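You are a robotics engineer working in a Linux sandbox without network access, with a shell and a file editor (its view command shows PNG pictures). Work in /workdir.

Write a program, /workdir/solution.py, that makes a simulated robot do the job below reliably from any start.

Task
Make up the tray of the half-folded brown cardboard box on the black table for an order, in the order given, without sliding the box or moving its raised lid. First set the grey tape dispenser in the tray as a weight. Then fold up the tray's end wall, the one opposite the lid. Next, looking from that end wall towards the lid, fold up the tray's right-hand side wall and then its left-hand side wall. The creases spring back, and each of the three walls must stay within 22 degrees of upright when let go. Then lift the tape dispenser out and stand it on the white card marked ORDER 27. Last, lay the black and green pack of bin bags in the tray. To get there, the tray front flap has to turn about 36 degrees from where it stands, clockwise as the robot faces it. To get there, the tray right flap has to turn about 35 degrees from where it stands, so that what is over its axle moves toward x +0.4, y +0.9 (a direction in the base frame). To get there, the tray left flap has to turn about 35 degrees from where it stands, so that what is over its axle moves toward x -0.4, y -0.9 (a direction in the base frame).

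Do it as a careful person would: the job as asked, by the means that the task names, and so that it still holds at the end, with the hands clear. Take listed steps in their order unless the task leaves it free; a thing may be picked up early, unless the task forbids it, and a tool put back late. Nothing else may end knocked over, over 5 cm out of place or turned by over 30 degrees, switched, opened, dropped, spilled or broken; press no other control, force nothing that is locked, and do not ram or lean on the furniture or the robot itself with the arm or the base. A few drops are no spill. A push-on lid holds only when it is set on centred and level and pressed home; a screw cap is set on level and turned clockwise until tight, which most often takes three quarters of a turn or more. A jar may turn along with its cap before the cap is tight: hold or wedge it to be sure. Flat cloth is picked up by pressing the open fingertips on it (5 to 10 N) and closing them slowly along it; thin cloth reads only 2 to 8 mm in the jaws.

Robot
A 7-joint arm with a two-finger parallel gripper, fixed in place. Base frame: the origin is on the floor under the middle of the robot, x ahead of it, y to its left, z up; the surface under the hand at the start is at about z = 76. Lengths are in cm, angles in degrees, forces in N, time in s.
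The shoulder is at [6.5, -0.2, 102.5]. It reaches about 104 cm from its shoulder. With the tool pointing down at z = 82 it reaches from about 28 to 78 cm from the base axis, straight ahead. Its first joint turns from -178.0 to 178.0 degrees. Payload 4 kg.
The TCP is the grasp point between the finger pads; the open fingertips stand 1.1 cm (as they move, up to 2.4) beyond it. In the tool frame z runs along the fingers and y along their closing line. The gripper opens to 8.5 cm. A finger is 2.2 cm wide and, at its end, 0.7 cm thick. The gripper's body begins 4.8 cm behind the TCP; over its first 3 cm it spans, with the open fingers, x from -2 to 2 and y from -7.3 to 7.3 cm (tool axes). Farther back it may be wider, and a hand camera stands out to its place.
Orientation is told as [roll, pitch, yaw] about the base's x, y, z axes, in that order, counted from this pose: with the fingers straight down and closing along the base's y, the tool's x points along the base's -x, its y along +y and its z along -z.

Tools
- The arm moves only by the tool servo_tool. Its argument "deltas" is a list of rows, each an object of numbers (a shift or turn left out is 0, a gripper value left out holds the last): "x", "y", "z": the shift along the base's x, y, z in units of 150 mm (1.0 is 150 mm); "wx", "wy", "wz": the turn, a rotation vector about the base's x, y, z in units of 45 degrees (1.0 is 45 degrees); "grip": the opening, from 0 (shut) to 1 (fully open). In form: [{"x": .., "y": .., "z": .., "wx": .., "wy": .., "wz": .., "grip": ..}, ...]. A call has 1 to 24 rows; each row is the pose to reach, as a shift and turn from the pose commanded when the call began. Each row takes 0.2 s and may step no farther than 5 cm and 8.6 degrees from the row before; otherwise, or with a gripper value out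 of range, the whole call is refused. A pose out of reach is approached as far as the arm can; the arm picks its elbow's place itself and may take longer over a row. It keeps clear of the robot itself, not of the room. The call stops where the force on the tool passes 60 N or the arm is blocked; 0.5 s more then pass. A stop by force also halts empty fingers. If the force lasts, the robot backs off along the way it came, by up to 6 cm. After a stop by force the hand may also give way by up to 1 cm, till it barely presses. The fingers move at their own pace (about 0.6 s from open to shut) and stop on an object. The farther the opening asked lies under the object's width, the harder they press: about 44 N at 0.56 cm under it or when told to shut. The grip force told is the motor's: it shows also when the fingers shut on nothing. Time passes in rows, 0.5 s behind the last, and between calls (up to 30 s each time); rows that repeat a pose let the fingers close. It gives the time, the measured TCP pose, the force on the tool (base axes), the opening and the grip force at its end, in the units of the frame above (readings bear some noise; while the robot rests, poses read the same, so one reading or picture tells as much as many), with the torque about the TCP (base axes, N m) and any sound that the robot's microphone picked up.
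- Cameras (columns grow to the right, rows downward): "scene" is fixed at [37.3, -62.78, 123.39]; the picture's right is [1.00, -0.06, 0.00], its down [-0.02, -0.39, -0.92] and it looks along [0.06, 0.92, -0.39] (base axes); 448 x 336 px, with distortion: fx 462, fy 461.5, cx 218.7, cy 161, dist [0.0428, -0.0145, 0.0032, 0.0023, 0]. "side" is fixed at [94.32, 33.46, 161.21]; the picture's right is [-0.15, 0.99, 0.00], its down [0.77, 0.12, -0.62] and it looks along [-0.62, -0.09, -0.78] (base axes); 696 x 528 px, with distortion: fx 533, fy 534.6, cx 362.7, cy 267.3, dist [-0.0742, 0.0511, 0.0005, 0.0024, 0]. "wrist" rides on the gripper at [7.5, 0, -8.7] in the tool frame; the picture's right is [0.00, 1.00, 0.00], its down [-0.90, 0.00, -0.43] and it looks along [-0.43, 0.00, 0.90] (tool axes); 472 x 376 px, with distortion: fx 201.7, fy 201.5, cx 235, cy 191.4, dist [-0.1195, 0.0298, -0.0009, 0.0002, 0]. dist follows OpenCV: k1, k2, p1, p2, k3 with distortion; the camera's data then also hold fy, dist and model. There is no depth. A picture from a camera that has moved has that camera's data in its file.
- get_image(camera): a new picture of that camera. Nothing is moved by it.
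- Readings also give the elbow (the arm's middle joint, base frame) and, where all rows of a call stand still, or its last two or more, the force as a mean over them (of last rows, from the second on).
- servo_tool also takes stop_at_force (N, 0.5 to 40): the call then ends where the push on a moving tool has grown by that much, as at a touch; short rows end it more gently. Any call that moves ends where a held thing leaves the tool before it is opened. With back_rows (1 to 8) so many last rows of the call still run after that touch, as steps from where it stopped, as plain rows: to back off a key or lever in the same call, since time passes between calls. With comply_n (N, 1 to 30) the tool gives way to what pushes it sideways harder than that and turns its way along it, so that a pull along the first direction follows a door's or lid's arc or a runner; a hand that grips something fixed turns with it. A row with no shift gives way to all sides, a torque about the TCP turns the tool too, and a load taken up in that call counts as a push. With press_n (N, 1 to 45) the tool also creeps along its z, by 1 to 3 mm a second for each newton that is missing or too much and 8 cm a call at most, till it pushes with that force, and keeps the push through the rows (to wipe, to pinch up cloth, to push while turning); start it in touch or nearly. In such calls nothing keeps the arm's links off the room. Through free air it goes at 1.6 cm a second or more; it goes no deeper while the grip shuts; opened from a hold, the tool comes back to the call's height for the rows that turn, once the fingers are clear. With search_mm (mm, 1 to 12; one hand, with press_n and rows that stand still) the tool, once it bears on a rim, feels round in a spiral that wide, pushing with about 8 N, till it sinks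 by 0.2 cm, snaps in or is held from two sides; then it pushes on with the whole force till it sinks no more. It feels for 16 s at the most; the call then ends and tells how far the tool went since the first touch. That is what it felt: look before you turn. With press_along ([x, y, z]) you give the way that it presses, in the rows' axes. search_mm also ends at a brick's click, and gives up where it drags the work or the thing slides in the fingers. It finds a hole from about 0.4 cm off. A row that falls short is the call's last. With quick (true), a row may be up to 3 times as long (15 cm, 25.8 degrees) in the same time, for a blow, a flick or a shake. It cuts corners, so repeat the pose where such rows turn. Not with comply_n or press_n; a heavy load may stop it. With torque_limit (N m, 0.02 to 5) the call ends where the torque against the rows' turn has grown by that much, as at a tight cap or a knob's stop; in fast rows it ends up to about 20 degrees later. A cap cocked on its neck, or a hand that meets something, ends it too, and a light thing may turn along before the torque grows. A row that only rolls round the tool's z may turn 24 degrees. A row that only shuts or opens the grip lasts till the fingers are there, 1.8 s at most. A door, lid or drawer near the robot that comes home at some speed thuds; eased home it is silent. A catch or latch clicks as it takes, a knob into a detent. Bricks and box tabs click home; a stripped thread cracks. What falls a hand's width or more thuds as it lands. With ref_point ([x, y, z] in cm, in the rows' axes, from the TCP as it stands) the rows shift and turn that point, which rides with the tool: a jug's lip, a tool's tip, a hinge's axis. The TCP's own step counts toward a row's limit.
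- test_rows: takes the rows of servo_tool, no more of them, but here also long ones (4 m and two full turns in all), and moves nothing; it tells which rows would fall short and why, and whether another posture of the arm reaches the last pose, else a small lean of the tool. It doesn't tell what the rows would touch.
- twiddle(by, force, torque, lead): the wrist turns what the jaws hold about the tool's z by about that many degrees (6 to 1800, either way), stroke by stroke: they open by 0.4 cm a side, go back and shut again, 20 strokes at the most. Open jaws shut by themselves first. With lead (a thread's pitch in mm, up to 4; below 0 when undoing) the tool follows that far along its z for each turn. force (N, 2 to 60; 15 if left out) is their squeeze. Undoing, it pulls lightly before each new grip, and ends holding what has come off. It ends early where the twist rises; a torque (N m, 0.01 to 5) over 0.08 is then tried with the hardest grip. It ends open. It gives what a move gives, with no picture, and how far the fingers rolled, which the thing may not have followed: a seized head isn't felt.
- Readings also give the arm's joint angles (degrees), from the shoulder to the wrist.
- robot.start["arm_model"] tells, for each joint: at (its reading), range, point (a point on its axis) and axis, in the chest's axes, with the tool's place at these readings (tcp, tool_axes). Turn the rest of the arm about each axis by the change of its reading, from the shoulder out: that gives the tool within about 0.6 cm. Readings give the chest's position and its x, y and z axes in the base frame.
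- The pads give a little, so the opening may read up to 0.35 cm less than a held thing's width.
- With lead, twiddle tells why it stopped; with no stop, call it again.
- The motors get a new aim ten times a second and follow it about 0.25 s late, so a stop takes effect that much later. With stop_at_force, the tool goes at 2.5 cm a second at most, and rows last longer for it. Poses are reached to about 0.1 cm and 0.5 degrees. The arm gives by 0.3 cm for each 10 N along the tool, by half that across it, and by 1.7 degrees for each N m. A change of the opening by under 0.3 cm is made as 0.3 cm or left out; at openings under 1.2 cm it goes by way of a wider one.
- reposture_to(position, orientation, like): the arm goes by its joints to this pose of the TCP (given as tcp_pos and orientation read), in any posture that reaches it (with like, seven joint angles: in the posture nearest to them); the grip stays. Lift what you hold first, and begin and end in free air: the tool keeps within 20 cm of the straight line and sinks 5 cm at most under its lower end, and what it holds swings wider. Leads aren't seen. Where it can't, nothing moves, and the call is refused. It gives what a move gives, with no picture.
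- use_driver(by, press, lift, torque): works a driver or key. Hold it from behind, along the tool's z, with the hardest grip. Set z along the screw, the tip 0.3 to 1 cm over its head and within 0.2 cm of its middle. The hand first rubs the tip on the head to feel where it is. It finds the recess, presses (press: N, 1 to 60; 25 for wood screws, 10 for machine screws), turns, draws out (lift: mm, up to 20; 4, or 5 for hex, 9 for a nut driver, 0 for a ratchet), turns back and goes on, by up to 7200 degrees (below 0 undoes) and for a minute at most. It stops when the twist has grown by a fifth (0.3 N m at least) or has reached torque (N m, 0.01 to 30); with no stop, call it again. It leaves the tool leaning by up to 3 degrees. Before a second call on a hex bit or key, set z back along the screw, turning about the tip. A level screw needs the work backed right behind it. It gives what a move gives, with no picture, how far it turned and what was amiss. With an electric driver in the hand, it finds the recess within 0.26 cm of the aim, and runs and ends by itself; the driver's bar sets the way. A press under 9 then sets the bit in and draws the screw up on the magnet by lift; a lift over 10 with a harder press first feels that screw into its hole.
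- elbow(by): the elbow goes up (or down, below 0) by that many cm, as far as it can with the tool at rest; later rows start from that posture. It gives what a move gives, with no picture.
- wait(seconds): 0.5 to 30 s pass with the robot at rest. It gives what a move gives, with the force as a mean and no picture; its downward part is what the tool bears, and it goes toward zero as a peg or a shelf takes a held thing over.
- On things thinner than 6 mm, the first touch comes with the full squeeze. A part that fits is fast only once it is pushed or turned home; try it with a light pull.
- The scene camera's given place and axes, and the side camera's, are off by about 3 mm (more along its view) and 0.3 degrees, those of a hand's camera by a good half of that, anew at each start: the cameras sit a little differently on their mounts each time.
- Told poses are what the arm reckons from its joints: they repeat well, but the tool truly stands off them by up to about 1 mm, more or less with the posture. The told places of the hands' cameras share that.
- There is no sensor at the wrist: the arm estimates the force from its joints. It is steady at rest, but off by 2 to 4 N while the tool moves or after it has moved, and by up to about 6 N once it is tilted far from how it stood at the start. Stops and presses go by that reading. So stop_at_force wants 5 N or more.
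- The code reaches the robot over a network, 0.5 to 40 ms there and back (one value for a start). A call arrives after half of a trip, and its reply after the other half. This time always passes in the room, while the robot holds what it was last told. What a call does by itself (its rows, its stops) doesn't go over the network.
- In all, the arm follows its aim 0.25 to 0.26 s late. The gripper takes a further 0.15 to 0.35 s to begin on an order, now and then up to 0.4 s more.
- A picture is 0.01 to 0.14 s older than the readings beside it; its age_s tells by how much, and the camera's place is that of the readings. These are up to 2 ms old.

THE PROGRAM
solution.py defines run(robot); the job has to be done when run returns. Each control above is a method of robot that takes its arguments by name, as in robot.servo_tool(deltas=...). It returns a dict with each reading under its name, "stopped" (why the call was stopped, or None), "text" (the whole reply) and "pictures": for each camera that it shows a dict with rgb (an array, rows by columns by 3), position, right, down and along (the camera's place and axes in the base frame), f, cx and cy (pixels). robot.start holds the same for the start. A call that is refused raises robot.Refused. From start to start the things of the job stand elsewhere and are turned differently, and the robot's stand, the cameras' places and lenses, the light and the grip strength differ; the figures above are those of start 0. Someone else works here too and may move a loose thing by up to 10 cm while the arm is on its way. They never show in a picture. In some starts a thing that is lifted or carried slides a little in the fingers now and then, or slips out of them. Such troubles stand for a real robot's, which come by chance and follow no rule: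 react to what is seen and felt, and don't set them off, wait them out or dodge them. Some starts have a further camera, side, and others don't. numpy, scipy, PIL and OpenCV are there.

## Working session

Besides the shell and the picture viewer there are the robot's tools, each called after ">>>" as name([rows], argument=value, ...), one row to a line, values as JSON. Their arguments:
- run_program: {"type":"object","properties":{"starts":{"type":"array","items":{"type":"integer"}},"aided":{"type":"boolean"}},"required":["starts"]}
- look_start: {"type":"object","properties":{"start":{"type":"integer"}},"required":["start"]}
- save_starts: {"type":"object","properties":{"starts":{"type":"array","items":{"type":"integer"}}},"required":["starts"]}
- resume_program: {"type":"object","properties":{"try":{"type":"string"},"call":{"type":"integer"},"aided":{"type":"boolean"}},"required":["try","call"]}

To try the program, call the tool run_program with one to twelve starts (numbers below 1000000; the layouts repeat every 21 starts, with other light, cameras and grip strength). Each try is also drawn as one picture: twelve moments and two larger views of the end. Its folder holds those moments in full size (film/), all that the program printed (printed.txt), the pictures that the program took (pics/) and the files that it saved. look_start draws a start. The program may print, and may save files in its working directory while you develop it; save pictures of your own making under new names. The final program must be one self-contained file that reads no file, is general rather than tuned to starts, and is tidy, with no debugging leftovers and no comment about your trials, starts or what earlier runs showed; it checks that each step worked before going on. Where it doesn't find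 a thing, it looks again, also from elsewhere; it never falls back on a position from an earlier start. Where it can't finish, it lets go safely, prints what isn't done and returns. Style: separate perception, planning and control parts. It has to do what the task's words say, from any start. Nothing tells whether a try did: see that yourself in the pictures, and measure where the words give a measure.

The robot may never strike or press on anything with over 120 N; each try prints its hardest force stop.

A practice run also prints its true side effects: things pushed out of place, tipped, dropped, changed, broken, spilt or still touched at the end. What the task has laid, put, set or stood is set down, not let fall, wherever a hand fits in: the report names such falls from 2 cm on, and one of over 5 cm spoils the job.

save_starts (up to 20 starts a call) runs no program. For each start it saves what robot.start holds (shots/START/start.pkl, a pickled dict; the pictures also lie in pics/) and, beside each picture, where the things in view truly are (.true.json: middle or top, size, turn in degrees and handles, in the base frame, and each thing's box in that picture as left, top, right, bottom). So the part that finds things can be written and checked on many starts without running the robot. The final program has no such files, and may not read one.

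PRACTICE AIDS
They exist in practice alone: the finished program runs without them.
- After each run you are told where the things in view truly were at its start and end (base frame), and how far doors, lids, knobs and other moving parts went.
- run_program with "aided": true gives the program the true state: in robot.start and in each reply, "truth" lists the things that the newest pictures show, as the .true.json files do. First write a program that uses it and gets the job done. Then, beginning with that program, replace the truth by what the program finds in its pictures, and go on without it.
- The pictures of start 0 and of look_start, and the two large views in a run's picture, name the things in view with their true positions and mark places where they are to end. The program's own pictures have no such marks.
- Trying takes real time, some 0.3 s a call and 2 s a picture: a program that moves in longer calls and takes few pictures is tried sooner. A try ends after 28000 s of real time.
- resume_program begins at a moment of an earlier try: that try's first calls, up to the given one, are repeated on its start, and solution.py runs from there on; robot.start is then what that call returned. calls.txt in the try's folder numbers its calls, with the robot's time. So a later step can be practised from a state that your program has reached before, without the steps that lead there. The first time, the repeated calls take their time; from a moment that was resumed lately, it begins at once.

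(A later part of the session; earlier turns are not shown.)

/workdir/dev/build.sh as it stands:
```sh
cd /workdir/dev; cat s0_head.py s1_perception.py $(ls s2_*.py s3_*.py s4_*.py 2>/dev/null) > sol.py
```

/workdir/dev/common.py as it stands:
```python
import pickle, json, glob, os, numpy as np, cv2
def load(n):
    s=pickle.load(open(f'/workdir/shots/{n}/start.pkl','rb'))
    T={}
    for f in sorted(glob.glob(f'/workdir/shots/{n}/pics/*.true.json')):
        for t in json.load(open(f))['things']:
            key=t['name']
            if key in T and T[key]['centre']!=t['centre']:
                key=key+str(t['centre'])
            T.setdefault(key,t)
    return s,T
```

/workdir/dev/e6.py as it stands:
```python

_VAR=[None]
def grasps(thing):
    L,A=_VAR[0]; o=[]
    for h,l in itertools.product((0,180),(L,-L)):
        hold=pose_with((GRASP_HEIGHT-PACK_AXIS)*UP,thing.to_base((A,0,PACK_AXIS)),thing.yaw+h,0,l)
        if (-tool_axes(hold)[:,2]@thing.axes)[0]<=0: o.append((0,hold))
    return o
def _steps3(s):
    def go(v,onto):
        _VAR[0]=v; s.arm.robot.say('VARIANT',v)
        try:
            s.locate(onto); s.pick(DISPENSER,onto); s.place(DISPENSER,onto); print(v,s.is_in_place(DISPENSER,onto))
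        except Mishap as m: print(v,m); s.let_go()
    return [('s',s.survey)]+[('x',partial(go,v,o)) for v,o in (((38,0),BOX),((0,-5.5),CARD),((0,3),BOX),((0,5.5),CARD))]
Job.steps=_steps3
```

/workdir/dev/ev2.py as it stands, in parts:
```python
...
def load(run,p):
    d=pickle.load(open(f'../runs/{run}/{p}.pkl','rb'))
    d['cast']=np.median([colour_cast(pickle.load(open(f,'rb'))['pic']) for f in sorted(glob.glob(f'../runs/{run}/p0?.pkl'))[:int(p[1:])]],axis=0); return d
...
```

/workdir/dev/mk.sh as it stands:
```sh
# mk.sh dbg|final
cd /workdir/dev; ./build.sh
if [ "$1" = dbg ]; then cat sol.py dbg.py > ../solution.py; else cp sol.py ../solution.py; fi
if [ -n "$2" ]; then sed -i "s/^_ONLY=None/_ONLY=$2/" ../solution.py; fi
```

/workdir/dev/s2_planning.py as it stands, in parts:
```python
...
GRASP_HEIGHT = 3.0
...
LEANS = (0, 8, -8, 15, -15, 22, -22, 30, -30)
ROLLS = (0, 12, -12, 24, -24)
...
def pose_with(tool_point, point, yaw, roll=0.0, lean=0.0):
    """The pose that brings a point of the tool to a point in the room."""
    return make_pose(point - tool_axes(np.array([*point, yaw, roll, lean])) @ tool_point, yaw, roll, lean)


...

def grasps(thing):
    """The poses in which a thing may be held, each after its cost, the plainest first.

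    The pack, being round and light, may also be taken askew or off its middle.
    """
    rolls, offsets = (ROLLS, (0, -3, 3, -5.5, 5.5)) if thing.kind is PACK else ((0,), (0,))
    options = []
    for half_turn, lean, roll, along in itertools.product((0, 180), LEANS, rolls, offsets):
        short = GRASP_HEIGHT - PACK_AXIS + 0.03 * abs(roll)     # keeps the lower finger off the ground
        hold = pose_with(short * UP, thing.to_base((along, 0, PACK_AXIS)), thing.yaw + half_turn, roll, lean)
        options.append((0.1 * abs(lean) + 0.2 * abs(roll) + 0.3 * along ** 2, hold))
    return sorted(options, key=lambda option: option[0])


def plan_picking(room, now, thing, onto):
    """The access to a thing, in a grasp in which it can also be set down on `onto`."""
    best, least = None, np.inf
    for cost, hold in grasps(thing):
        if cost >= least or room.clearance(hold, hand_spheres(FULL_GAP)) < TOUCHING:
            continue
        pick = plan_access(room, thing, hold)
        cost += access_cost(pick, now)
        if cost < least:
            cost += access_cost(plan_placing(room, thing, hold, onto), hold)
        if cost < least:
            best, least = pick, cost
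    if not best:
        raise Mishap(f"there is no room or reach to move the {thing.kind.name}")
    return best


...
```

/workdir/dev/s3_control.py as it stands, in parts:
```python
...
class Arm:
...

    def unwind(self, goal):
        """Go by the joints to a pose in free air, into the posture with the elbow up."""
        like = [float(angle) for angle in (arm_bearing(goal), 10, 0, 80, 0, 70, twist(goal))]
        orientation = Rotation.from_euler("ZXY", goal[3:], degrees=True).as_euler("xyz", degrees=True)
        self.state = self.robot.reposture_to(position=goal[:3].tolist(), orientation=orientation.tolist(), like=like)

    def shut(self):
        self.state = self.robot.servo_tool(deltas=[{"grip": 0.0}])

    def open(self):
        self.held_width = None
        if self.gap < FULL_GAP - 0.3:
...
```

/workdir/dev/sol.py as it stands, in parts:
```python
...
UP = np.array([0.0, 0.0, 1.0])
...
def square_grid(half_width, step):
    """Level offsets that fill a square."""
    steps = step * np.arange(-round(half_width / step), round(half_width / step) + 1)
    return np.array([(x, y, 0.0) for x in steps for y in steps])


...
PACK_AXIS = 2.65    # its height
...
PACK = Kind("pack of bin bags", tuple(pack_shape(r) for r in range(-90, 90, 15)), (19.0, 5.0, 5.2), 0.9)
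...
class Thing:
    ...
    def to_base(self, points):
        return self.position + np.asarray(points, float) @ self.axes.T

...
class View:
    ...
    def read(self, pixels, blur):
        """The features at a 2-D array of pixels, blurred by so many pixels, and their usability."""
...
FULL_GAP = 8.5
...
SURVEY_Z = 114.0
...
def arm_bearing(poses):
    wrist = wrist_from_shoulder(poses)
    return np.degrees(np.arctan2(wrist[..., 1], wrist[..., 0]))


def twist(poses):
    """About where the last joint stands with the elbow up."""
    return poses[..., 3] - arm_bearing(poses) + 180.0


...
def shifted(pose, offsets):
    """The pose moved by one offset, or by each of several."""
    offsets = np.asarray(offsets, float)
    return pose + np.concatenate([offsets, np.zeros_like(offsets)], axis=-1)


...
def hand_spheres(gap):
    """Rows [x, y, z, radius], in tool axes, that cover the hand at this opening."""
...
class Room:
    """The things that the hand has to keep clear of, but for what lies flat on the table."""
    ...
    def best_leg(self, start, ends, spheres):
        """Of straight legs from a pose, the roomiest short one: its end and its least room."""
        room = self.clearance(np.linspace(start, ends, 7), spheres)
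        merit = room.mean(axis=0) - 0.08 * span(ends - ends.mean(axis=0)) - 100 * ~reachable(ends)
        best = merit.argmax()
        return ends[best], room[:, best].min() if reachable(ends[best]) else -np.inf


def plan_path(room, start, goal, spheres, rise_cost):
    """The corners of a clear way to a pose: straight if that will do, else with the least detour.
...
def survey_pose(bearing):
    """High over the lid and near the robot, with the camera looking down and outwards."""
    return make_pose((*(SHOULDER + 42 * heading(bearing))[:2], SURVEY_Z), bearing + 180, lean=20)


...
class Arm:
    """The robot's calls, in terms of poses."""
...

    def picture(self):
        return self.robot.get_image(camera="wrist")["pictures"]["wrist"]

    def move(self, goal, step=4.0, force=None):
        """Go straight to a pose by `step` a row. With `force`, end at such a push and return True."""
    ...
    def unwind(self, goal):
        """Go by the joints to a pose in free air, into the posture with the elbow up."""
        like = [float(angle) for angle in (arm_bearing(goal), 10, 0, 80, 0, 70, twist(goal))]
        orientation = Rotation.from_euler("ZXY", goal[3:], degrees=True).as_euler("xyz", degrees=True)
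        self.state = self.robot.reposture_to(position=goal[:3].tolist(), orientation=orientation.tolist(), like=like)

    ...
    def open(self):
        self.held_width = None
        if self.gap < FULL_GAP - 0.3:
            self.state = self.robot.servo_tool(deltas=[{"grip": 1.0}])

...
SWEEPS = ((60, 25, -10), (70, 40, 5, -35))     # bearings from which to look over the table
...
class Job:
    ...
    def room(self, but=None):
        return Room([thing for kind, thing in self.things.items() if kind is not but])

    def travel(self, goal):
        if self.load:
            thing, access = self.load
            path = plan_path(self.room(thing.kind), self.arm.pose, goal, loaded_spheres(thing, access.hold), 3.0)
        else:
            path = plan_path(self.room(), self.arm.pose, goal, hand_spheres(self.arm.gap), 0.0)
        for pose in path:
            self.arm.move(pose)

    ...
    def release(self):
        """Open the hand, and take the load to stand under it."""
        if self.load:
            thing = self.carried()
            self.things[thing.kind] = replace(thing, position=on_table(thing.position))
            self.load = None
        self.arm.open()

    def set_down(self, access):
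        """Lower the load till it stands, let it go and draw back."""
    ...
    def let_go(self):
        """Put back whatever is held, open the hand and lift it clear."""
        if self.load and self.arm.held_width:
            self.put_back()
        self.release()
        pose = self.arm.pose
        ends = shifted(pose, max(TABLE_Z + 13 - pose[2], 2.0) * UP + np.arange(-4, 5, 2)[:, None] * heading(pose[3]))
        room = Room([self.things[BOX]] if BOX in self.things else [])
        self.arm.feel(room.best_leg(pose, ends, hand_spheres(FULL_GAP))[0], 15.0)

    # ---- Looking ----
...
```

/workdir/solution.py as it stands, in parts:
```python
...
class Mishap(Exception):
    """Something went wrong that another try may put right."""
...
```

```bash
cd /workdir/dev && python - <<'E'
import re
p='s3_control.py'; s=open(p).read()
s=s.replace('''    def picture(self):
''','''    def is_awry(self):
        """Whether the arm has left the posture that the planning reckons with, as when its wrist flips."""
        *_, bend, last = self.state["joint angles"]
        return bend < 0 or abs(last - twist(self.pose)) > 75

    def picture(self):
''')
open(p,'w').write(s)
p='s4_job.py'; s=open(p).read()
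s=s.replace('''    def travel(self, goal):
''','''    def straighten(self):
        """Rise, and bring the arm into the posture with the elbow up."""
        pose = self.arm.pose
        ends = shifted(pose, max(SURVEY_Z - pose[2], 0) * UP + square_grid(12, 4))
        self.arm.move(self.room().best_leg(pose, ends, hand_spheres(FULL_GAP))[0])
        self.arm.unwind(survey_pose(min(SWEEPS[0], key=lambda bearing: abs(bearing - arm_bearing(pose)))))

    def travel(self, goal):
''')
s=s.replace('''        else:
            path = plan_path(self.room(), self.arm.pose, goal, hand_spheres(self.arm.gap), 0.0)
''','''        else:
            if self.arm.is_awry():
                self.straighten()
            path = plan_path(self.room(), self.arm.pose, goal, hand_spheres(self.arm.gap), 0.0)
''')
s=s.replace('''        pose = self.arm.pose
        self.arm.open()
        self.arm.move(shifted(pose, max(SURVEY_Z - pose[2], 0) * UP))
        self.arm.unwind(survey_pose(min(SWEEPS[0], key=lambda bearing: abs(bearing - arm_bearing(pose)))))
''','''        self.arm.open()
        self.straighten()
''')
open(p,'w').write(s)
E
cd /workdir; bash dev/mk.sh dbg; cat dev/e6.py >> solution.py; cd dev; OMP_NUM_THREADS=1 python - <<'E'
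import sol,pickle,numpy as np
from sol import *
class R: pass
for n in range(40):
    st=pickle.load(open('../shots/%d/start.pkl'%n,'rb')); r=R(); r.start=st; a=Arm(r); pose=a.pose
    ends = shifted(pose, max(SURVEY_Z - pose[2], 0) * UP + square_grid(12, 4))
    e=Room([]).best_leg(pose,ends,hand_spheres(8.5))
    if n<21 or np.abs((e[0]-pose)[:2]).max()>0: print(n,pose.round(0).tolist(),(e[0]-pose)[:3].round(0),e[1],a.is_awry(),np.round(st['joint angles']).astype(int).tolist())
E
```

```text
0 [24.0, 40.0, 105.0, 0.0, 0.0, 0.0] [0. 0. 9.] 3.0 False [65, 17, -1, 86, 0, 77, 114]
1 [46.0, -6.0, 104.0, -360.0, 0.0, 0.0] [-8. -8. 10.] 3.0 True [119, -47, 79, 94, 46, 95, 141]
2 [32.0, 40.0, 103.0, 0.0, 0.0, 0.0] [ 0.  0. 11.] 3.0 False [59, 24, 2, 79, -1, 77, 123]
3 [46.0, -4.0, 104.0, -360.0, -0.0, 0.0] [ -4. -12.  10.] 3.0 True [123, -50, 76, 94, 49, 99, 135]
4 [53.0, 13.0, 108.0, 0.0, 0.0, 0.0] [0. 8. 6.] 3.0 False [-9, 30, -44, 68, 20, 90, 149]
5 [46.0, 4.0, 107.0, -0.0, -0.0, -0.0] [ 0. 12.  7.] 3.0 False [-42, 40, -93, 86, 41, 95, 133]
6 [46.0, 6.0, 109.0, 0.0, 0.0, 0.0] [-8.  8.  5.] 3.0 False [-34, 22, -62, 83, 20, 86, 152]
7 [48.0, 25.0, 107.0, 0.0, 0.0, 0.0] [0. 0. 7.] 3.0 False [17, 27, -23, 70, 10, 85, 142]
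8 [47.0, 27.0, 103.0, -0.0, -0.0, 0.0] [ 0.  0. 11.] 3.0 False [23, 27, -17, 75, 8, 80, 141]
9 [53.0, -13.0, 101.0, -360.0, 0.0, 0.0] [ 0. -8. 13.] 3.0 False [11, 29, 44, 80, -20, 78, -147]
10 [43.0, 15.0, 108.0, -0.0, 0.0, 0.0] [0. 4. 6.] 3.0 False [-21, 23, -64, 84, 21, 85, 138]
11 [14.0, 44.0, 107.0, 0.0, 0.0, 0.0] [0. 0. 7.] 3.0 False [83, 18, 4, 79, -1, 83, 101]
12 [26.0, 38.0, 103.0, 0.0, 0.0, -0.0] [ 0.  0. 11.] 3.0 False [60, 18, -3, 88, 1, 74, 117]
13 [22.0, 41.0, 105.0, 0.0, 0.0, 0.0] [0. 0. 9.] 3.0 False [68, 18, -1, 84, 0, 77, 111]
14 [42.0, 18.0, 104.0, 0.0, 0.0, -0.0] [ 0.  0. 10.] 3.0 False [-1, 18, -37, 90, 11, 76, 143]
15 [44.0, 10.0, 110.0, -0.0, 0.0, 0.0] [0. 8. 4.] 3.0 False [-34, 25, -74, 83, 24, 90, 142]
16 [27.0, 37.0, 106.0, 0.0, 0.0, 0.0] [0. 0. 8.] 3.0 False [60, 17, -2, 85, 0, 79, 119]
17 [47.0, 28.0, 104.0, 0.0, 0.0, 0.0] [ 0.  0. 10.] 3.0 False [24, 27, -17, 74, 8, 80, 140]
18 [35.0, 30.0, 102.0, 0.0, 0.0, -0.0] [ 0.  0. 12.] 3.0 False [40, 17, -7, 92, 2, 72, 132]
19 [21.0, 41.0, 104.0, 0.0, 0.0, 0.0] [ 0.  0. 10.] 3.0 False [69, 18, -2, 86, 1, 76, 109]
20 [52.0, 16.0, 100.0, 0.0, 0.0, 0.0] [ 0.  4. 14.] 3.0 False [-5, 31, -39, 79, 20, 76, 145]
23 [45.0, 2.0, 105.0, 0.0, 0.0, -0.0] [-4. 12.  9.] 3.0 False [128, -43, 80, 94, 42, 94, 132]
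24 [53.0, -13.0, 103.0, -360.0, 0.0, 0.0] [ 0. -8. 11.] 3.0 False [8, 28, 40, 79, -18, 80, -149]
28 [54.0, 9.0, 100.0, 0.0, 0.0, 0.0] [-8.  8. 14.] 3.0 False [-20, 36, -55, 79, 30, 80, 145]
29 [49.0, -5.0, 102.0, -360.0, -0.0, 0.0] [ -4. -12.  12.] 3.0 False [21, 21, 40, 89, -14, 75, -159]
31 [46.0, 0.0, 109.0, -0.0, 0.0, 0.0] [-12.  12.   5.] 3.0 False [-48, 36, -89, 82, 36, 96, 143]
34 [44.0, 12.0, 106.0, 0.0, 0.0, 0.0] [0. 4. 8.] 3.0 False [-27, 24, -64, 88, 22, 82, 141]
36 [47.0, -14.0, 101.0, -360.0, 0.0, 0.0] [ 0. -4. 13.] 3.0 False [10, 22, 42, 92, -15, 72, -146]
37 [54.0, -9.0, 99.0, -360.0, 0.0, 0.0] [-8. -8. 15.] 3.0 False [16, 30, 43, 83, -20, 75, -151]
```

>>> run_program(starts=[9], aided=true)

```text
start 9: the program ran to its end; ended at 227 s after 97 calls; force stops 0; side effects: none; picture: runs/025_start9/film.png
truly, at the start (base frame, cm): tape dispenser middle [82.0, 2.9, 79.6], turned 45.0 degrees; half-folded box middle [62.2, 26.9, 76.1], turned -25.0 degrees; tray front flap middle [50.2, 32.5, 78.4], turned to 54.0 degrees (shut 90.0, open 0.0); tray right flap middle [56.6, 16.1, 78.4], turned to 55.0 degrees (shut 90.0, open 0.0); tray left flap middle [66.9, 38.2, 78.4], turned to 55.0 degrees (shut 90.0, open 0.0); order card middle [38.2, 45.3, 76.1], turned 45.0 degrees; roll of bin bags middle [40.4, 65.7, 78.6], turned 45.0 degrees; lid right corner tab middle [73.5, 9.6, 100.7], turned to 85.4 degrees (shut 85.0, open 0.0); lid right flap middle [72.3, 8.7, 88.5], turned to 73.0 degrees (shut 73.0, open 0.0); lid right back tab middle [70.3, 9.1, 77.6], turned to 87.7 degrees (shut 88.0, open 0.0); lid front flap middle [78.9, 19.1, 100.0], turned to 74.0 degrees (shut 74.0, open 0.0); tray right corner tab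 middle [46.5, 22.6, 79.8], turned to 81.0 degrees (shut 90.0, open 0.0); tray right flap middle [68.2, -28.6, 64.3], turned to 16.5 degrees (shut 90.0, open 0.0); tray right flap middle [67.9, -28.6, 63.8], turned to 9.6 degrees (shut 90.0, open 0.0); tray right flap middle [67.9, -28.4, 63.4], turned to 5.7 degrees (shut 90.0, open 0.0); tray right flap middle [67.8, -28.4, 63.1], turned to 2.7 degrees (shut 90.0, open 0.0)
truly, at the end (base frame, cm): tape dispenser middle [37.9, 45.0, 79.8], turned 45.0 degrees; half-folded box middle [62.2, 26.9, 76.1], turned -25.0 degrees; tray front flap middle [50.2, 32.5, 78.4], turned to 53.9 degrees (shut 90.0, open 0.0); tray right flap middle [56.6, 16.0, 78.4], turned to 54.9 degrees (shut 90.0, open 0.0); tray left flap middle [66.9, 38.1, 78.4], turned to 54.9 degrees (shut 90.0, open 0.0); order card middle [38.1, 45.1, 76.1], turned 44.0 degrees; roll of bin bags middle [40.4, 65.7, 78.6], turned 45.0 degrees; tray right corner tab middle [46.5, 22.6, 79.8], turned to 81.0 degrees (shut 90.0, open 0.0); tray left corner tab middle [55.5, 42.1, 79.7], turned to 64.0 degrees (shut 90.0, open 0.0)
truly, parts that move: tray front flap turns from 90 (shut) to 0 (open) degrees: 54 at the start, 53.9 to 54 on the way, 53.9 at the end; tray right flap turns from 90 (shut) to 0 (open) degrees: 55 at the start, 55 to 55 on the way, 55 at the end; tray left flap turns from 90 (shut) to 0 (open) degrees: 55 at the start, 54.9 to 55 on the way, 54.9 at the end; lid right corner tab turns from 85 (shut) to 0 (open) degrees: 85.4 at the start, 85.4 to 85.4 on the way, 85.4 at the end; lid right flap turns from 73 (shut) to 0 (open) degrees: 73 at the start, 73 to 73 on the way, 73 at the end; lid right back tab turns from 88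 (shut) to 0 (open) degrees: 87.7 at the start, 87.7 to 87.7 on the way, 87.7 at the end; lid front flap turns from 74 (shut) to 0 (open) degrees: 74 at the start, 74 to 74 on the way, 74 at the end; tray right corner tab turns from 90 (shut) to 0 (open) degrees: 81 at the start, -0.1 to 81 on the way, 81 at the end
(38, 0) True
(0, -5.5) True
(0, 3) True
(0, 5.5) True
Done.
```

```bash
cd /workdir && sed -n '/VARIANT (38/,$p' runs/025_start9/log.txt | grep -v p03 | sed -n '18,$p' | cut -c1-150
```

```text
[ 64.3 #25] stop stopped in row 20: the force on the tool changed by as much as was ask [61.72, 27.32, 79.34] F [-0.4, 0.0, -3.6]
[ 64.3 #25]   mv [61.7, 27.2, 78.1, -205.0, 0.0, 38.0] 0.5 6.0 j [41, 52, -2, 90, -116, -41, 62]
[ 65.3 #26] stop stopped in row 3: the force on the tool changed by as much as was aske [61.72, 27.31, 79.34] F [-0.5, 0.4, -3.2]
[ 65.3 #26]   mv [61.7, 27.2, 78.1, -205.0, 0.0, 38.0] 0.5 6.0 j [41, 52, -2, 91, -116, -41, 61]
[ 68.4 #28]   mv [57.3, 29.2, 85.3, -205.0, 0.0, 38.0] 1.5  j [44, 44, -5, 94, -120, -48, 63]
[ 69.9 #29]   mv [52.8, 31.3, 91.6, -205.0, 0.0, 38.0] 2.5  j [47, 37, -10, 93, -126, -57, 66]
[ 72.6 #30]   mv [52.8, 31.2, 114.0, -205.1, 0.0, 37.9] 4.0  j [46, 26, -12, 68, -137, -82, 94]
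[ 88.6 #32]   mv [61.4, 27.6, 97.8, -25.0, 0.0, 0.0] 4.0  j [21, 47, -15, 48, 11, 86, 123]
[ 88.6 #33] p09 tape disp 0.81 err -0.4 -0.0 0 h 22 1.2s
[ 88.6 #33] p09 box 0.57 err -0.4 0.1 0 h 22 1.9s
[ 88.6 #33] VARIANT (0, -5.5)
[ 94.8 #34]   mv [32.7, 43.2, 101.2, 25.1, 0.0, -8.0] 4.0  j [42, 27, -29, 82, 20, 69, 131]
[ 94.8 #35] p10 order car 0.87 err -0.2 0.1 0 h 25 0.3s
[ 97.5 #36]   mv [56.5, 29.6, 93.4, -24.9, 0.0, 0.0] 4.0  j [23, 43, -15, 64, 10, 73, 118]
[ 97.5 #37] p11 tape disp 0.75 err -0.1 0.0 1 h 17 1.0s
[103.2 #38]   mv [56.7, 29.5, 85.4, -24.3, 0.0, 0.0] 0.5 8.0 j [23, 48, -14, 70, 12, 63, 117]
[103.2 #39] p12 tape disp 0.73 err -0.1 0.0 1 h 10 1.0s
[105.1 #40]   mv [56.7, 29.5, 85.4, -24.3, 0.0, 0.0] 0.5 8.0 j [23, 49, -15, 70, 12, 63, 118]
[108.2 #41]   mv [56.7, 29.5, 79.2, -24.3, 0.0, 0.0] 0.5 8.0 j [24, 53, -13, 73, 12, 55, 117]
[108.2 #42] p13 tape disp 0.69 err 0.1 -0.0 -0 h 3 1.2s
[113.2 #44] INHAND tape d [ 5.6 -0.1  0.5] tilt 1 gap 5.8 at [61.7 27.1 88.6]
[113.2 #44]   mv [56.7, 29.5, 88.2, -24.3, 0.0, 0.0] 1.5  j [23, 47, -15, 68, 11, 67, 118]
[116.7 #45]   mv [41.9, 49.1, 88.2, -134.9, 0.0, 0.0] 4.0  j [60, 49, 14, 62, -10, 71, -2]
[116.7 #46] p14 order car 0.56 err 0.3 0.9 -4 h 12 0.3s
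[121.8 #47] stop stopped in row 21: the force on the tool changed by as much as was ask [41.92, 49.15, 79.3] F [-1.0, 0.0, -3.2]
[121.8 #47]   mv [41.9, 49.1, 78.2, -134.9, 0.0, 0.0] 0.5 6.0 j [59, 55, 12, 67, -11, 59, -1]
[122.9 #48] stop stopped in row 3: the force on the tool changed by as much as was aske [41.92, 49.12, 79.3] F [0.3, 0.6, -3.0]
[122.9 #48]   mv [41.9, 49.1, 78.2, -134.9, 0.0, 0.0] 0.5 6.0 j [59, 55, 12, 68, -11, 59, -1]
[125.5 #50]   mv [41.9, 49.1, 85.4, -134.9, 0.0, 0.0] 1.5  j [59, 50, 12, 66, -10, 65, -2]
[126.8 #51]   mv [41.9, 49.1, 93.4, -134.9, 0.0, 0.0] 2.5  j [59, 46, 12, 58, -9, 77, -3]
[131.4 #52]   mv [36.8, 40.0, 101.2, -279.2, 0.0, -8.0] 4.0  j [80, 28, 47, 85, -27, 71, -128]
[131.4 #53] p15 tape disp 0.79 err -0.1 0.1 -1 h 25 0.6s
[131.4 #53] p15 order car 0.26 err -19.0 -1.1 -3 h 25 0.4s
[131.4 #53] VARIANT (0, 3)
[140.5 #55]   mv [60.8, 27.6, 97.8, -24.8, 0.0, 0.0] 4.0  j [22, 46, -11, 50, 8, 85, 125]
[140.5 #56] p16 box 0.56 err -0.5 0.0 0 h 22 1.4s
[145.6 #57]   mv [36.0, 43.1, 93.2, -135.9, 0.0, 0.0] 4.0  j [64, 35, 15, 80, -9, 66, -4]
[145.6 #58] p17 tape disp 0.84 err -0.5 -0.2 0 h 17 0.6s
[150.3 #59]   mv [36.1, 43.6, 85.2, -135.0, 0.0, 0.0] 0.5 8.0 j [63, 41, 13, 85, -10, 55, -2]
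[150.3 #60] p18 tape disp 0.78 err -0.5 -0.1 0 h 9 0.6s
[151.8 #61]   mv [36.1, 43.6, 85.2, -135.0, 0.0, 0.0] 0.5 8.0 j [62, 41, 13, 85, -10, 55, -2]
[154.9 #62]   mv [36.1, 43.6, 79.0, -135.0, 0.0, 0.0] 0.5 8.0 j [62, 46, 12, 88, -12, 47, 0]
[154.9 #63] p19 tape disp 0.76 err -0.6 -0.1 1 h 3 0.7s
[159.4 #65] INHAND tape d [-2.6 -0.   0.8] tilt 0 gap 5.8 at [37.8 45.5 88.6]
[159.4 #65]   mv [36.1, 43.6, 88.0, -135.0, 0.0, 0.0] 1.5  j [63, 39, 13, 84, -10, 59, -2]
[162.0 #66]   mv [59.0, 28.4, 88.2, -204.8, 0.0, 0.0] 4.0  j [42, 49, 30, 66, -24, 71, -38]
[162.0 #67] p20 box 0.64 err -0.4 0.2 0 h 12 1.5s
[168.5 #68] stop stopped in row 21: the force on the tool changed by as much as was ask [59.01, 28.39, 79.05] F [-1.9, -0.7, -4.6]
[168.5 #68]   mv [59.0, 28.4, 78.2, -204.8, 0.0, 0.0] 0.5 6.0 j [42, 56, 29, 70, -27, 60, -36]
[169.5 #69] stop stopped in row 2: the force on the tool changed by as much as was aske [58.98, 28.39, 79.05] F [-1.7, -0.7, -4.1]
[169.5 #69]   mv [59.0, 28.4, 78.2, -204.8, 0.0, 0.0] 0.5 6.0 j [42, 56, 29, 71, -27, 60, -36]
[172.2 #71]   mv [59.0, 28.4, 85.4, -204.8, 0.0, 0.0] 1.5  j [42, 51, 30, 67, -25, 68, -37]
[173.5 #72]   mv [59.0, 28.4, 93.4, -204.8, 0.0, 0.0] 2.5  j [42, 47, 31, 61, -22, 78, -40]
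[179.4 #74]   mv [60.8, 27.8, 97.7, -24.8, 0.0, 0.0] 4.0  j [24, 46, -8, 50, 6, 84, 125]
[179.4 #75] p21 tape disp 0.75 err 0.5 0.0 -0 h 22 1.0s
[179.4 #75] p21 box 0.55 err -0.5 0.0 0 h 22 1.7s
[179.4 #75] VARIANT (0, 5.5)
[184.6 #76]   mv [32.0, 43.9, 101.2, 20.8, 0.0, -8.0] 4.0  j [49, 26, -21, 81, 16, 69, 128]
[184.6 #77] p22 order car 0.86 err -0.2 0.1 -0 h 25 0.3s
[187.2 #78]   mv [55.9, 29.8, 93.4, -25.3, 0.0, 0.0] 4.0  j [27, 43, -8, 64, 6, 73, 120]
[187.2 #79] p23 tape disp 0.72 err 0.2 0.1 -1 h 17 0.9s
[192.3 #80]   mv [56.3, 29.8, 85.4, -26.2, 0.0, 0.0] 0.5 8.0 j [27, 47, -7, 71, 6, 62, 119]
[192.3 #81] p24 tape disp 0.72 err 0.1 0.1 -1 h 9 0.9s
[194.1 #82]   mv [56.2, 29.7, 85.4, -26.2, 0.0, 0.0] 0.5 8.0 j [27, 47, -7, 72, 6, 61, 119]
[197.2 #83]   mv [56.2, 29.7, 79.2, -26.2, 0.0, 0.0] 0.5 8.0 j [27, 52, -7, 74, 7, 55, 118]
[197.2 #84] p25 tape disp 0.72 err 0.2 0.2 -2 h 3 1.3s
[202.2 #86] INHAND tape d [5.7 0.  0.3] tilt 2 gap 5.8 at [61.3 27.2 88.4]
[202.2 #86]   mv [56.2, 29.7, 88.2, -26.2, 0.0, 0.0] 1.5  j [26, 46, -8, 69, 5, 66, 120]
[205.7 #87]   mv [41.8, 49.0, 88.2, -135.1, 0.0, 0.0] 4.0  j [63, 49, 20, 62, -15, 71, 1]
[205.7 #88] p26 order car 0.55 err 0.7 0.9 -6 h 12 0.3s
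[210.8 #89] stop stopped in row 21: the force on the tool changed by as much as was ask [41.79, 49.09, 79.35] F [-1.2, 0.5, -4.4]
[210.8 #89]   mv [41.8, 49.0, 78.2, -135.1, 0.0, 0.0] 0.5 6.0 j [62, 56, 17, 67, -17, 61, 2]
[211.8 #90] stop stopped in row 3: the force on the tool changed by as much as was aske [41.78, 48.94, 79.37] F [-0.7, -0.4, -4.1]
[211.8 #90]   mv [41.8, 49.0, 78.2, -135.1, 0.0, 0.0] 0.5 6.0 j [62, 55, 17, 68, -17, 60, 1]
[214.7 #92]   mv [41.8, 49.0, 85.4, -135.1, 0.0, 0.0] 1.5  j [62, 50, 18, 66, -15, 66, 1]
[216.0 #93]   mv [41.8, 49.0, 93.4, -135.1, 0.0, 0.0] 2.5  j [62, 46, 18, 58, -13, 77, -1]
[220.3 #94]   mv [37.4, 39.0, 101.2, -275.1, 0.0, -8.0] 4.0  j [82, 29, 54, 86, -31, 73, -119]
[220.3 #95] p27 tape disp 0.73 err 0.1 0.0 1 h 25 0.6s
[220.3 #95] p27 order car 0.29 err -4.8 -7.7 43 h 25 0.3s
[222.8 #96]   mv [37.4, 39.0, 103.3, -275.0, 0.0, -8.4] 0.5 15.0 j [82, 28, 54, 83, -30, 76, -120]
[227.3 #97]   mv [34.1, 31.2, 114.0, -132.0, 0.0, 20.0] 4.0  j [79, -1, 30, 94, 0, 67, 0]
```

```bash
cd /workdir/dev; export OMP_NUM_THREADS=1; cat evp.py | head -30; timeout 280 python evp.py 0 1 7 9 13 > /tmp/before.txt; python - <<'E'
p='s4_job.py'; s=open(p).read()
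s=s.replace('''    def straighten(self):
        """Rise, and bring the arm into the posture with the elbow up."""
''','''    def straighten(self, leeway):
        """Rise, swerving by `leeway` at most, and bring the arm into the posture with the elbow up."""
''').replace("square_grid(12, 4))","square_grid(leeway, 4))")
s=s.replace('''            if self.arm.is_awry():
                self.straighten()''','''            if self.arm.is_awry():
                self.straighten(12.0)''').replace('''        self.arm.open()
        self.straighten()''','''        self.arm.open()
        self.straighten(0.0)''')
open(p,'w').write(s)
p='s2_planning.py'; s=open(p).read()
old=s[s.index('def grasps(thing):'):s.index('def plan_picking')]
new='''def grasps(thing):
    """The poses in which a thing may be held, each after its cost, the plainest first.

    The pack, being round and light, may also be taken askew, and is sooner taken off its middle.
    """
    rolls, weight = (ROLLS, 0.3) if thing.kind is PACK else ((0,), 0.7)
    options = []
    for half_turn, lean, roll, along in itertools.product((0, 180), (*LEANS, 38, -38), rolls, (0, -3, 3, -5.5, 5.5)):
        short = GRASP_HEIGHT - PACK_AXIS + 0.03 * abs(roll)     # keeps the lower finger off the ground
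        hold = pose_with(short * UP, thing.to_base((along, 0, PACK_AXIS)), thing.yaw + half_turn, roll, lean)
        options.append((0.1 * abs(lean) + 3 * (abs(lean) > 30) + 0.2 * abs(roll) + weight * along ** 2, hold))
    return sorted(options, key=lambda option: option[0])


'''
s=s.replace(old,new); open(p,'w').write(s)
E
./build.sh; timeout 280 python evp.py 0 1 7 9 13 > /tmp/after.txt; diff <(sed -E 's/[0-9.]+ ?s\b//g' /tmp/before.txt) <(sed -E 's/[0-9.]+ ?s\b//g' /tmp/after.txt) | head -20; head -12 /tmp/after.txt | cut -c1-200
```

```text
from ev2 import *
from common import load
np.set_printoptions(precision=1,suppress=True,linewidth=200)
for n in map(int,sys.argv[1:]):
    s,T=load(n); W={k:Thing(k,k.shapes[0],np.array([*T[nm]['centre'][:2],76.]),T[nm]['yaw']) for nm,k in K.values()}
    room=lambda but=None:Room([t for k,t in W.items() if k is not but])
    now=survey_pose(-10); t0=time.time()
    def go(g,sp=hand_spheres(8.5),rc=0,but=None):
        global now
        t=time.time(); p=plan_path(room(but),now,g,sp,rc); now=g
        if len(p)>1: print('    via',[np.r_[W[BOX].to_own(x[:3]),x[3:]] for x in p[:-1]],'%.1fs'%(time.time()-t))
    def transfer(k,o):
        global now
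        v=plan_view(room(),now,W[o]); go(v); t=time.time(); a=plan_picking(room(k),now,W[k],W[o]); b=plan_placing(room(k),W[k],a.hold,W[o])
        print(' ',k.name[:4],'view',v,'%.1fs'%(time.time()-t))
        for x in (a,b): print('     hold',x.hold,'room %.1f'%x.room,*[(y-x.hold)[:3] for y in (x.near,x.hover,x.lifted)])
        go(a.hover); now=a.lifted; go(b.lifted,loaded_spheres(W[k],a.hold),3,k); W[k]=destination(W[k],W[o]); now=b.hover
    print(n); transfer(DISPENSER,BOX)
    for i,w in enumerate(WALLS):
        go(plan_view(room(),now,W[BOX])); p=plan_push(room(),now,W[BOX],i,88); print('  fold',np.r_[W[BOX].to_own(p[3,:3]),p[3,3:]]); go(p[0]); A=list(W[BOX].angles); A[i]=88; W[BOX]=W[BOX].with_angles(A)
    transfer(DISPENSER,CARD); transfer(PACK,BOX)
0
  tape view [ 43.4  23.8  97.1 -25.    0.    0. ] 0.5s
     hold [  64.3   -0.7   79.  -135.     0.     0. ] room 1.9 [2.8 2.8 6.2] [ 4.8  0.8 14.2] [ 3.  -1.5  9. ]
     hold [  44.5   23.3   79.2 -205.     0.     0. ] room 3.0 [0.  0.  6.2] [ 0.   0.  14.2] [0. 0. 9.]
    via [array([ 10.8,  -1. ,  30.1, -52.5,   0. ,   0. ]), array([  27.4,   -6.3,   28.2, -107.5,    0. ,    0. ])] 0.3s
    via [array([  17.8,  -26.1,   12. , -152.5,    0. ,    0. ]), array([   2.1,  -19.3,   12.2, -187.5,    0. ,    0. ])] 1.9s
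  fold [ -11.5    0.     6.6 -115.     0.     0. ]
  fold [ -0.  -10.5   6.6 -25.    0.    0. ]
  fold [  0.   10.5   6.6 -25.    0.    0. ]
  tape view [ 18.4  43.2 101.9 -35.    0.    0. ] 0.1s
     hold [ 44.5  23.3  79.2 -25.    0.    0. ] room 3.0 [0.  0.  6.2] [ 0.   0.  14.2] [0. 0. 9.]
     hold [20.5 41.7 79.2 45.   0.   0. ] room 3.0 [0.  0.  6.2] [ 0.   0.  14.2] [0. 0. 9.]
```

```bash
cd /workdir/dev && export OMP_NUM_THREADS=1; (timeout 560 python evr.py 1 70 > /tmp/a.txt &  timeout 560 python evr.py 2 70 > /tmp/b.txt; wait); cat /tmp/a.txt /tmp/b.txt
```

```text
  ok [ 3.5 -3.5] [ 22.9 -12.5] gap 1.7 room 0.5 top 92 lean 30 t 3.0
  ok [17.7  3.5] [25.3 -9.3] gap 3.6 room 0.4 top 88 lean 30 t 2.9
  ok [0 0] [ 24.1 -12.5] gap 2.8 room 1.0 top 106 lean 30 t 10.1
FAIL pick [17.7  3.5] [26.  -8.3] yaw 35 gap 1.8
  ok [ 3.5 -3.5] [ 24.1 -12.2] gap 2.5 room 0.3 top 88 lean -8 t 3.8
  ok [0.  7.1] [ 24.1 -10.7] gap 2.1 room -0.1 top 88 lean -15 t 6.0
1 of 70
  ok [17.7  3.5] [27.1 -9.4] gap 4.0 room -0.1 top 88 lean 22 t 4.2
  ok [0.  7.1] [ 22.8 -13.7] gap 1.7 room 1.4 top 92 lean 30 t 3.0
  ok [10.6  3.5] [25.7 -4.9] gap 1.5 room 0.2 top 88 lean 15 t 5.1
  ok [7.1 0. ] [23.8 -9. ] gap 1.6 room 0.2 top 88 lean 30 t 2.7
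0 of 70
```

```bash
cd /workdir/dev && python - <<'E'
p='s4_job.py'; s=open(p).read()
old='''        self.arm.unwind(survey_pose(min(SWEEPS[0], key=lambda bearing: abs(bearing - arm_bearing(pose)))))
'''
new='''        bearings = sorted(sum(SWEEPS, ()), key=lambda bearing: abs(bearing - arm_bearing(pose)))
        if not any(self.arm.unwind(survey_pose(bearing)) for bearing in bearings):
            raise Mishap("the arm cannot be brought into its working posture")
'''
assert old in s
s=s.replace(old,new.replace("sum(SWEEPS, ())","SWEEPS[0]")); open(p,'w').write(s)
p='s3_control.py'; s=open(p).read()
old=s[s.index('    def unwind(self, goal):'):s.index('    def shut(self):')]
new='''    def unwind(self, goal):
        """Go by the joints to a pose in free air, into the posture with the elbow up; False if there is no way."""
        like = [float(angle) for angle in (arm_bearing(goal), 10, 0, 80, 0, 70, twist(goal))]
        angles = Rotation.from_euler("ZXY", goal[3:], degrees=True).as_euler("xyz", degrees=True)
        try:
            self.state = self.robot.reposture_to(position=goal[:3].tolist(), orientation=angles.tolist(), like=like)
        except self.robot.Refused:
            return False
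        return True

'''
s=s.replace(old,new); open(p,'w').write(s)
E
cd /workdir; bash dev/mk.sh final; awk 'length>120' solution.py | wc -l; python -m pyflakes solution.py 2>&1 | head; sed -n '/def straighten/,/def advance/p' solution.py
```

```text
0
python3.13: No module named pyflakes
    def straighten(self, leeway):
        """Rise, swerving by `leeway` at most, and bring the arm into the posture with the elbow up."""
        pose = self.arm.pose
        ends = shifted(pose, max(SURVEY_Z - pose[2], 0) * UP + square_grid(leeway, 4))
        self.arm.move(self.room().best_leg(pose, ends, hand_spheres(FULL_GAP))[0])
        bearings = sorted(SWEEPS[0], key=lambda bearing: abs(bearing - arm_bearing(pose)))
        if not any(self.arm.unwind(survey_pose(bearing)) for bearing in bearings):
            raise Mishap("the arm cannot be brought into its working posture")

    def travel(self, goal):
        if self.load:
            thing, access = self.load
            path = plan_path(self.room(thing.kind), self.arm.pose, goal, loaded_spheres(thing, access.hold), 3.0)
        else:
            if self.arm.is_awry():
                self.straighten(12.0)
            path = plan_path(self.room(), self.arm.pose, goal, hand_spheres(self.arm.gap), 0.0)
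        for pose in path:
            self.arm.move(pose)

    def advance(self, goal):
```

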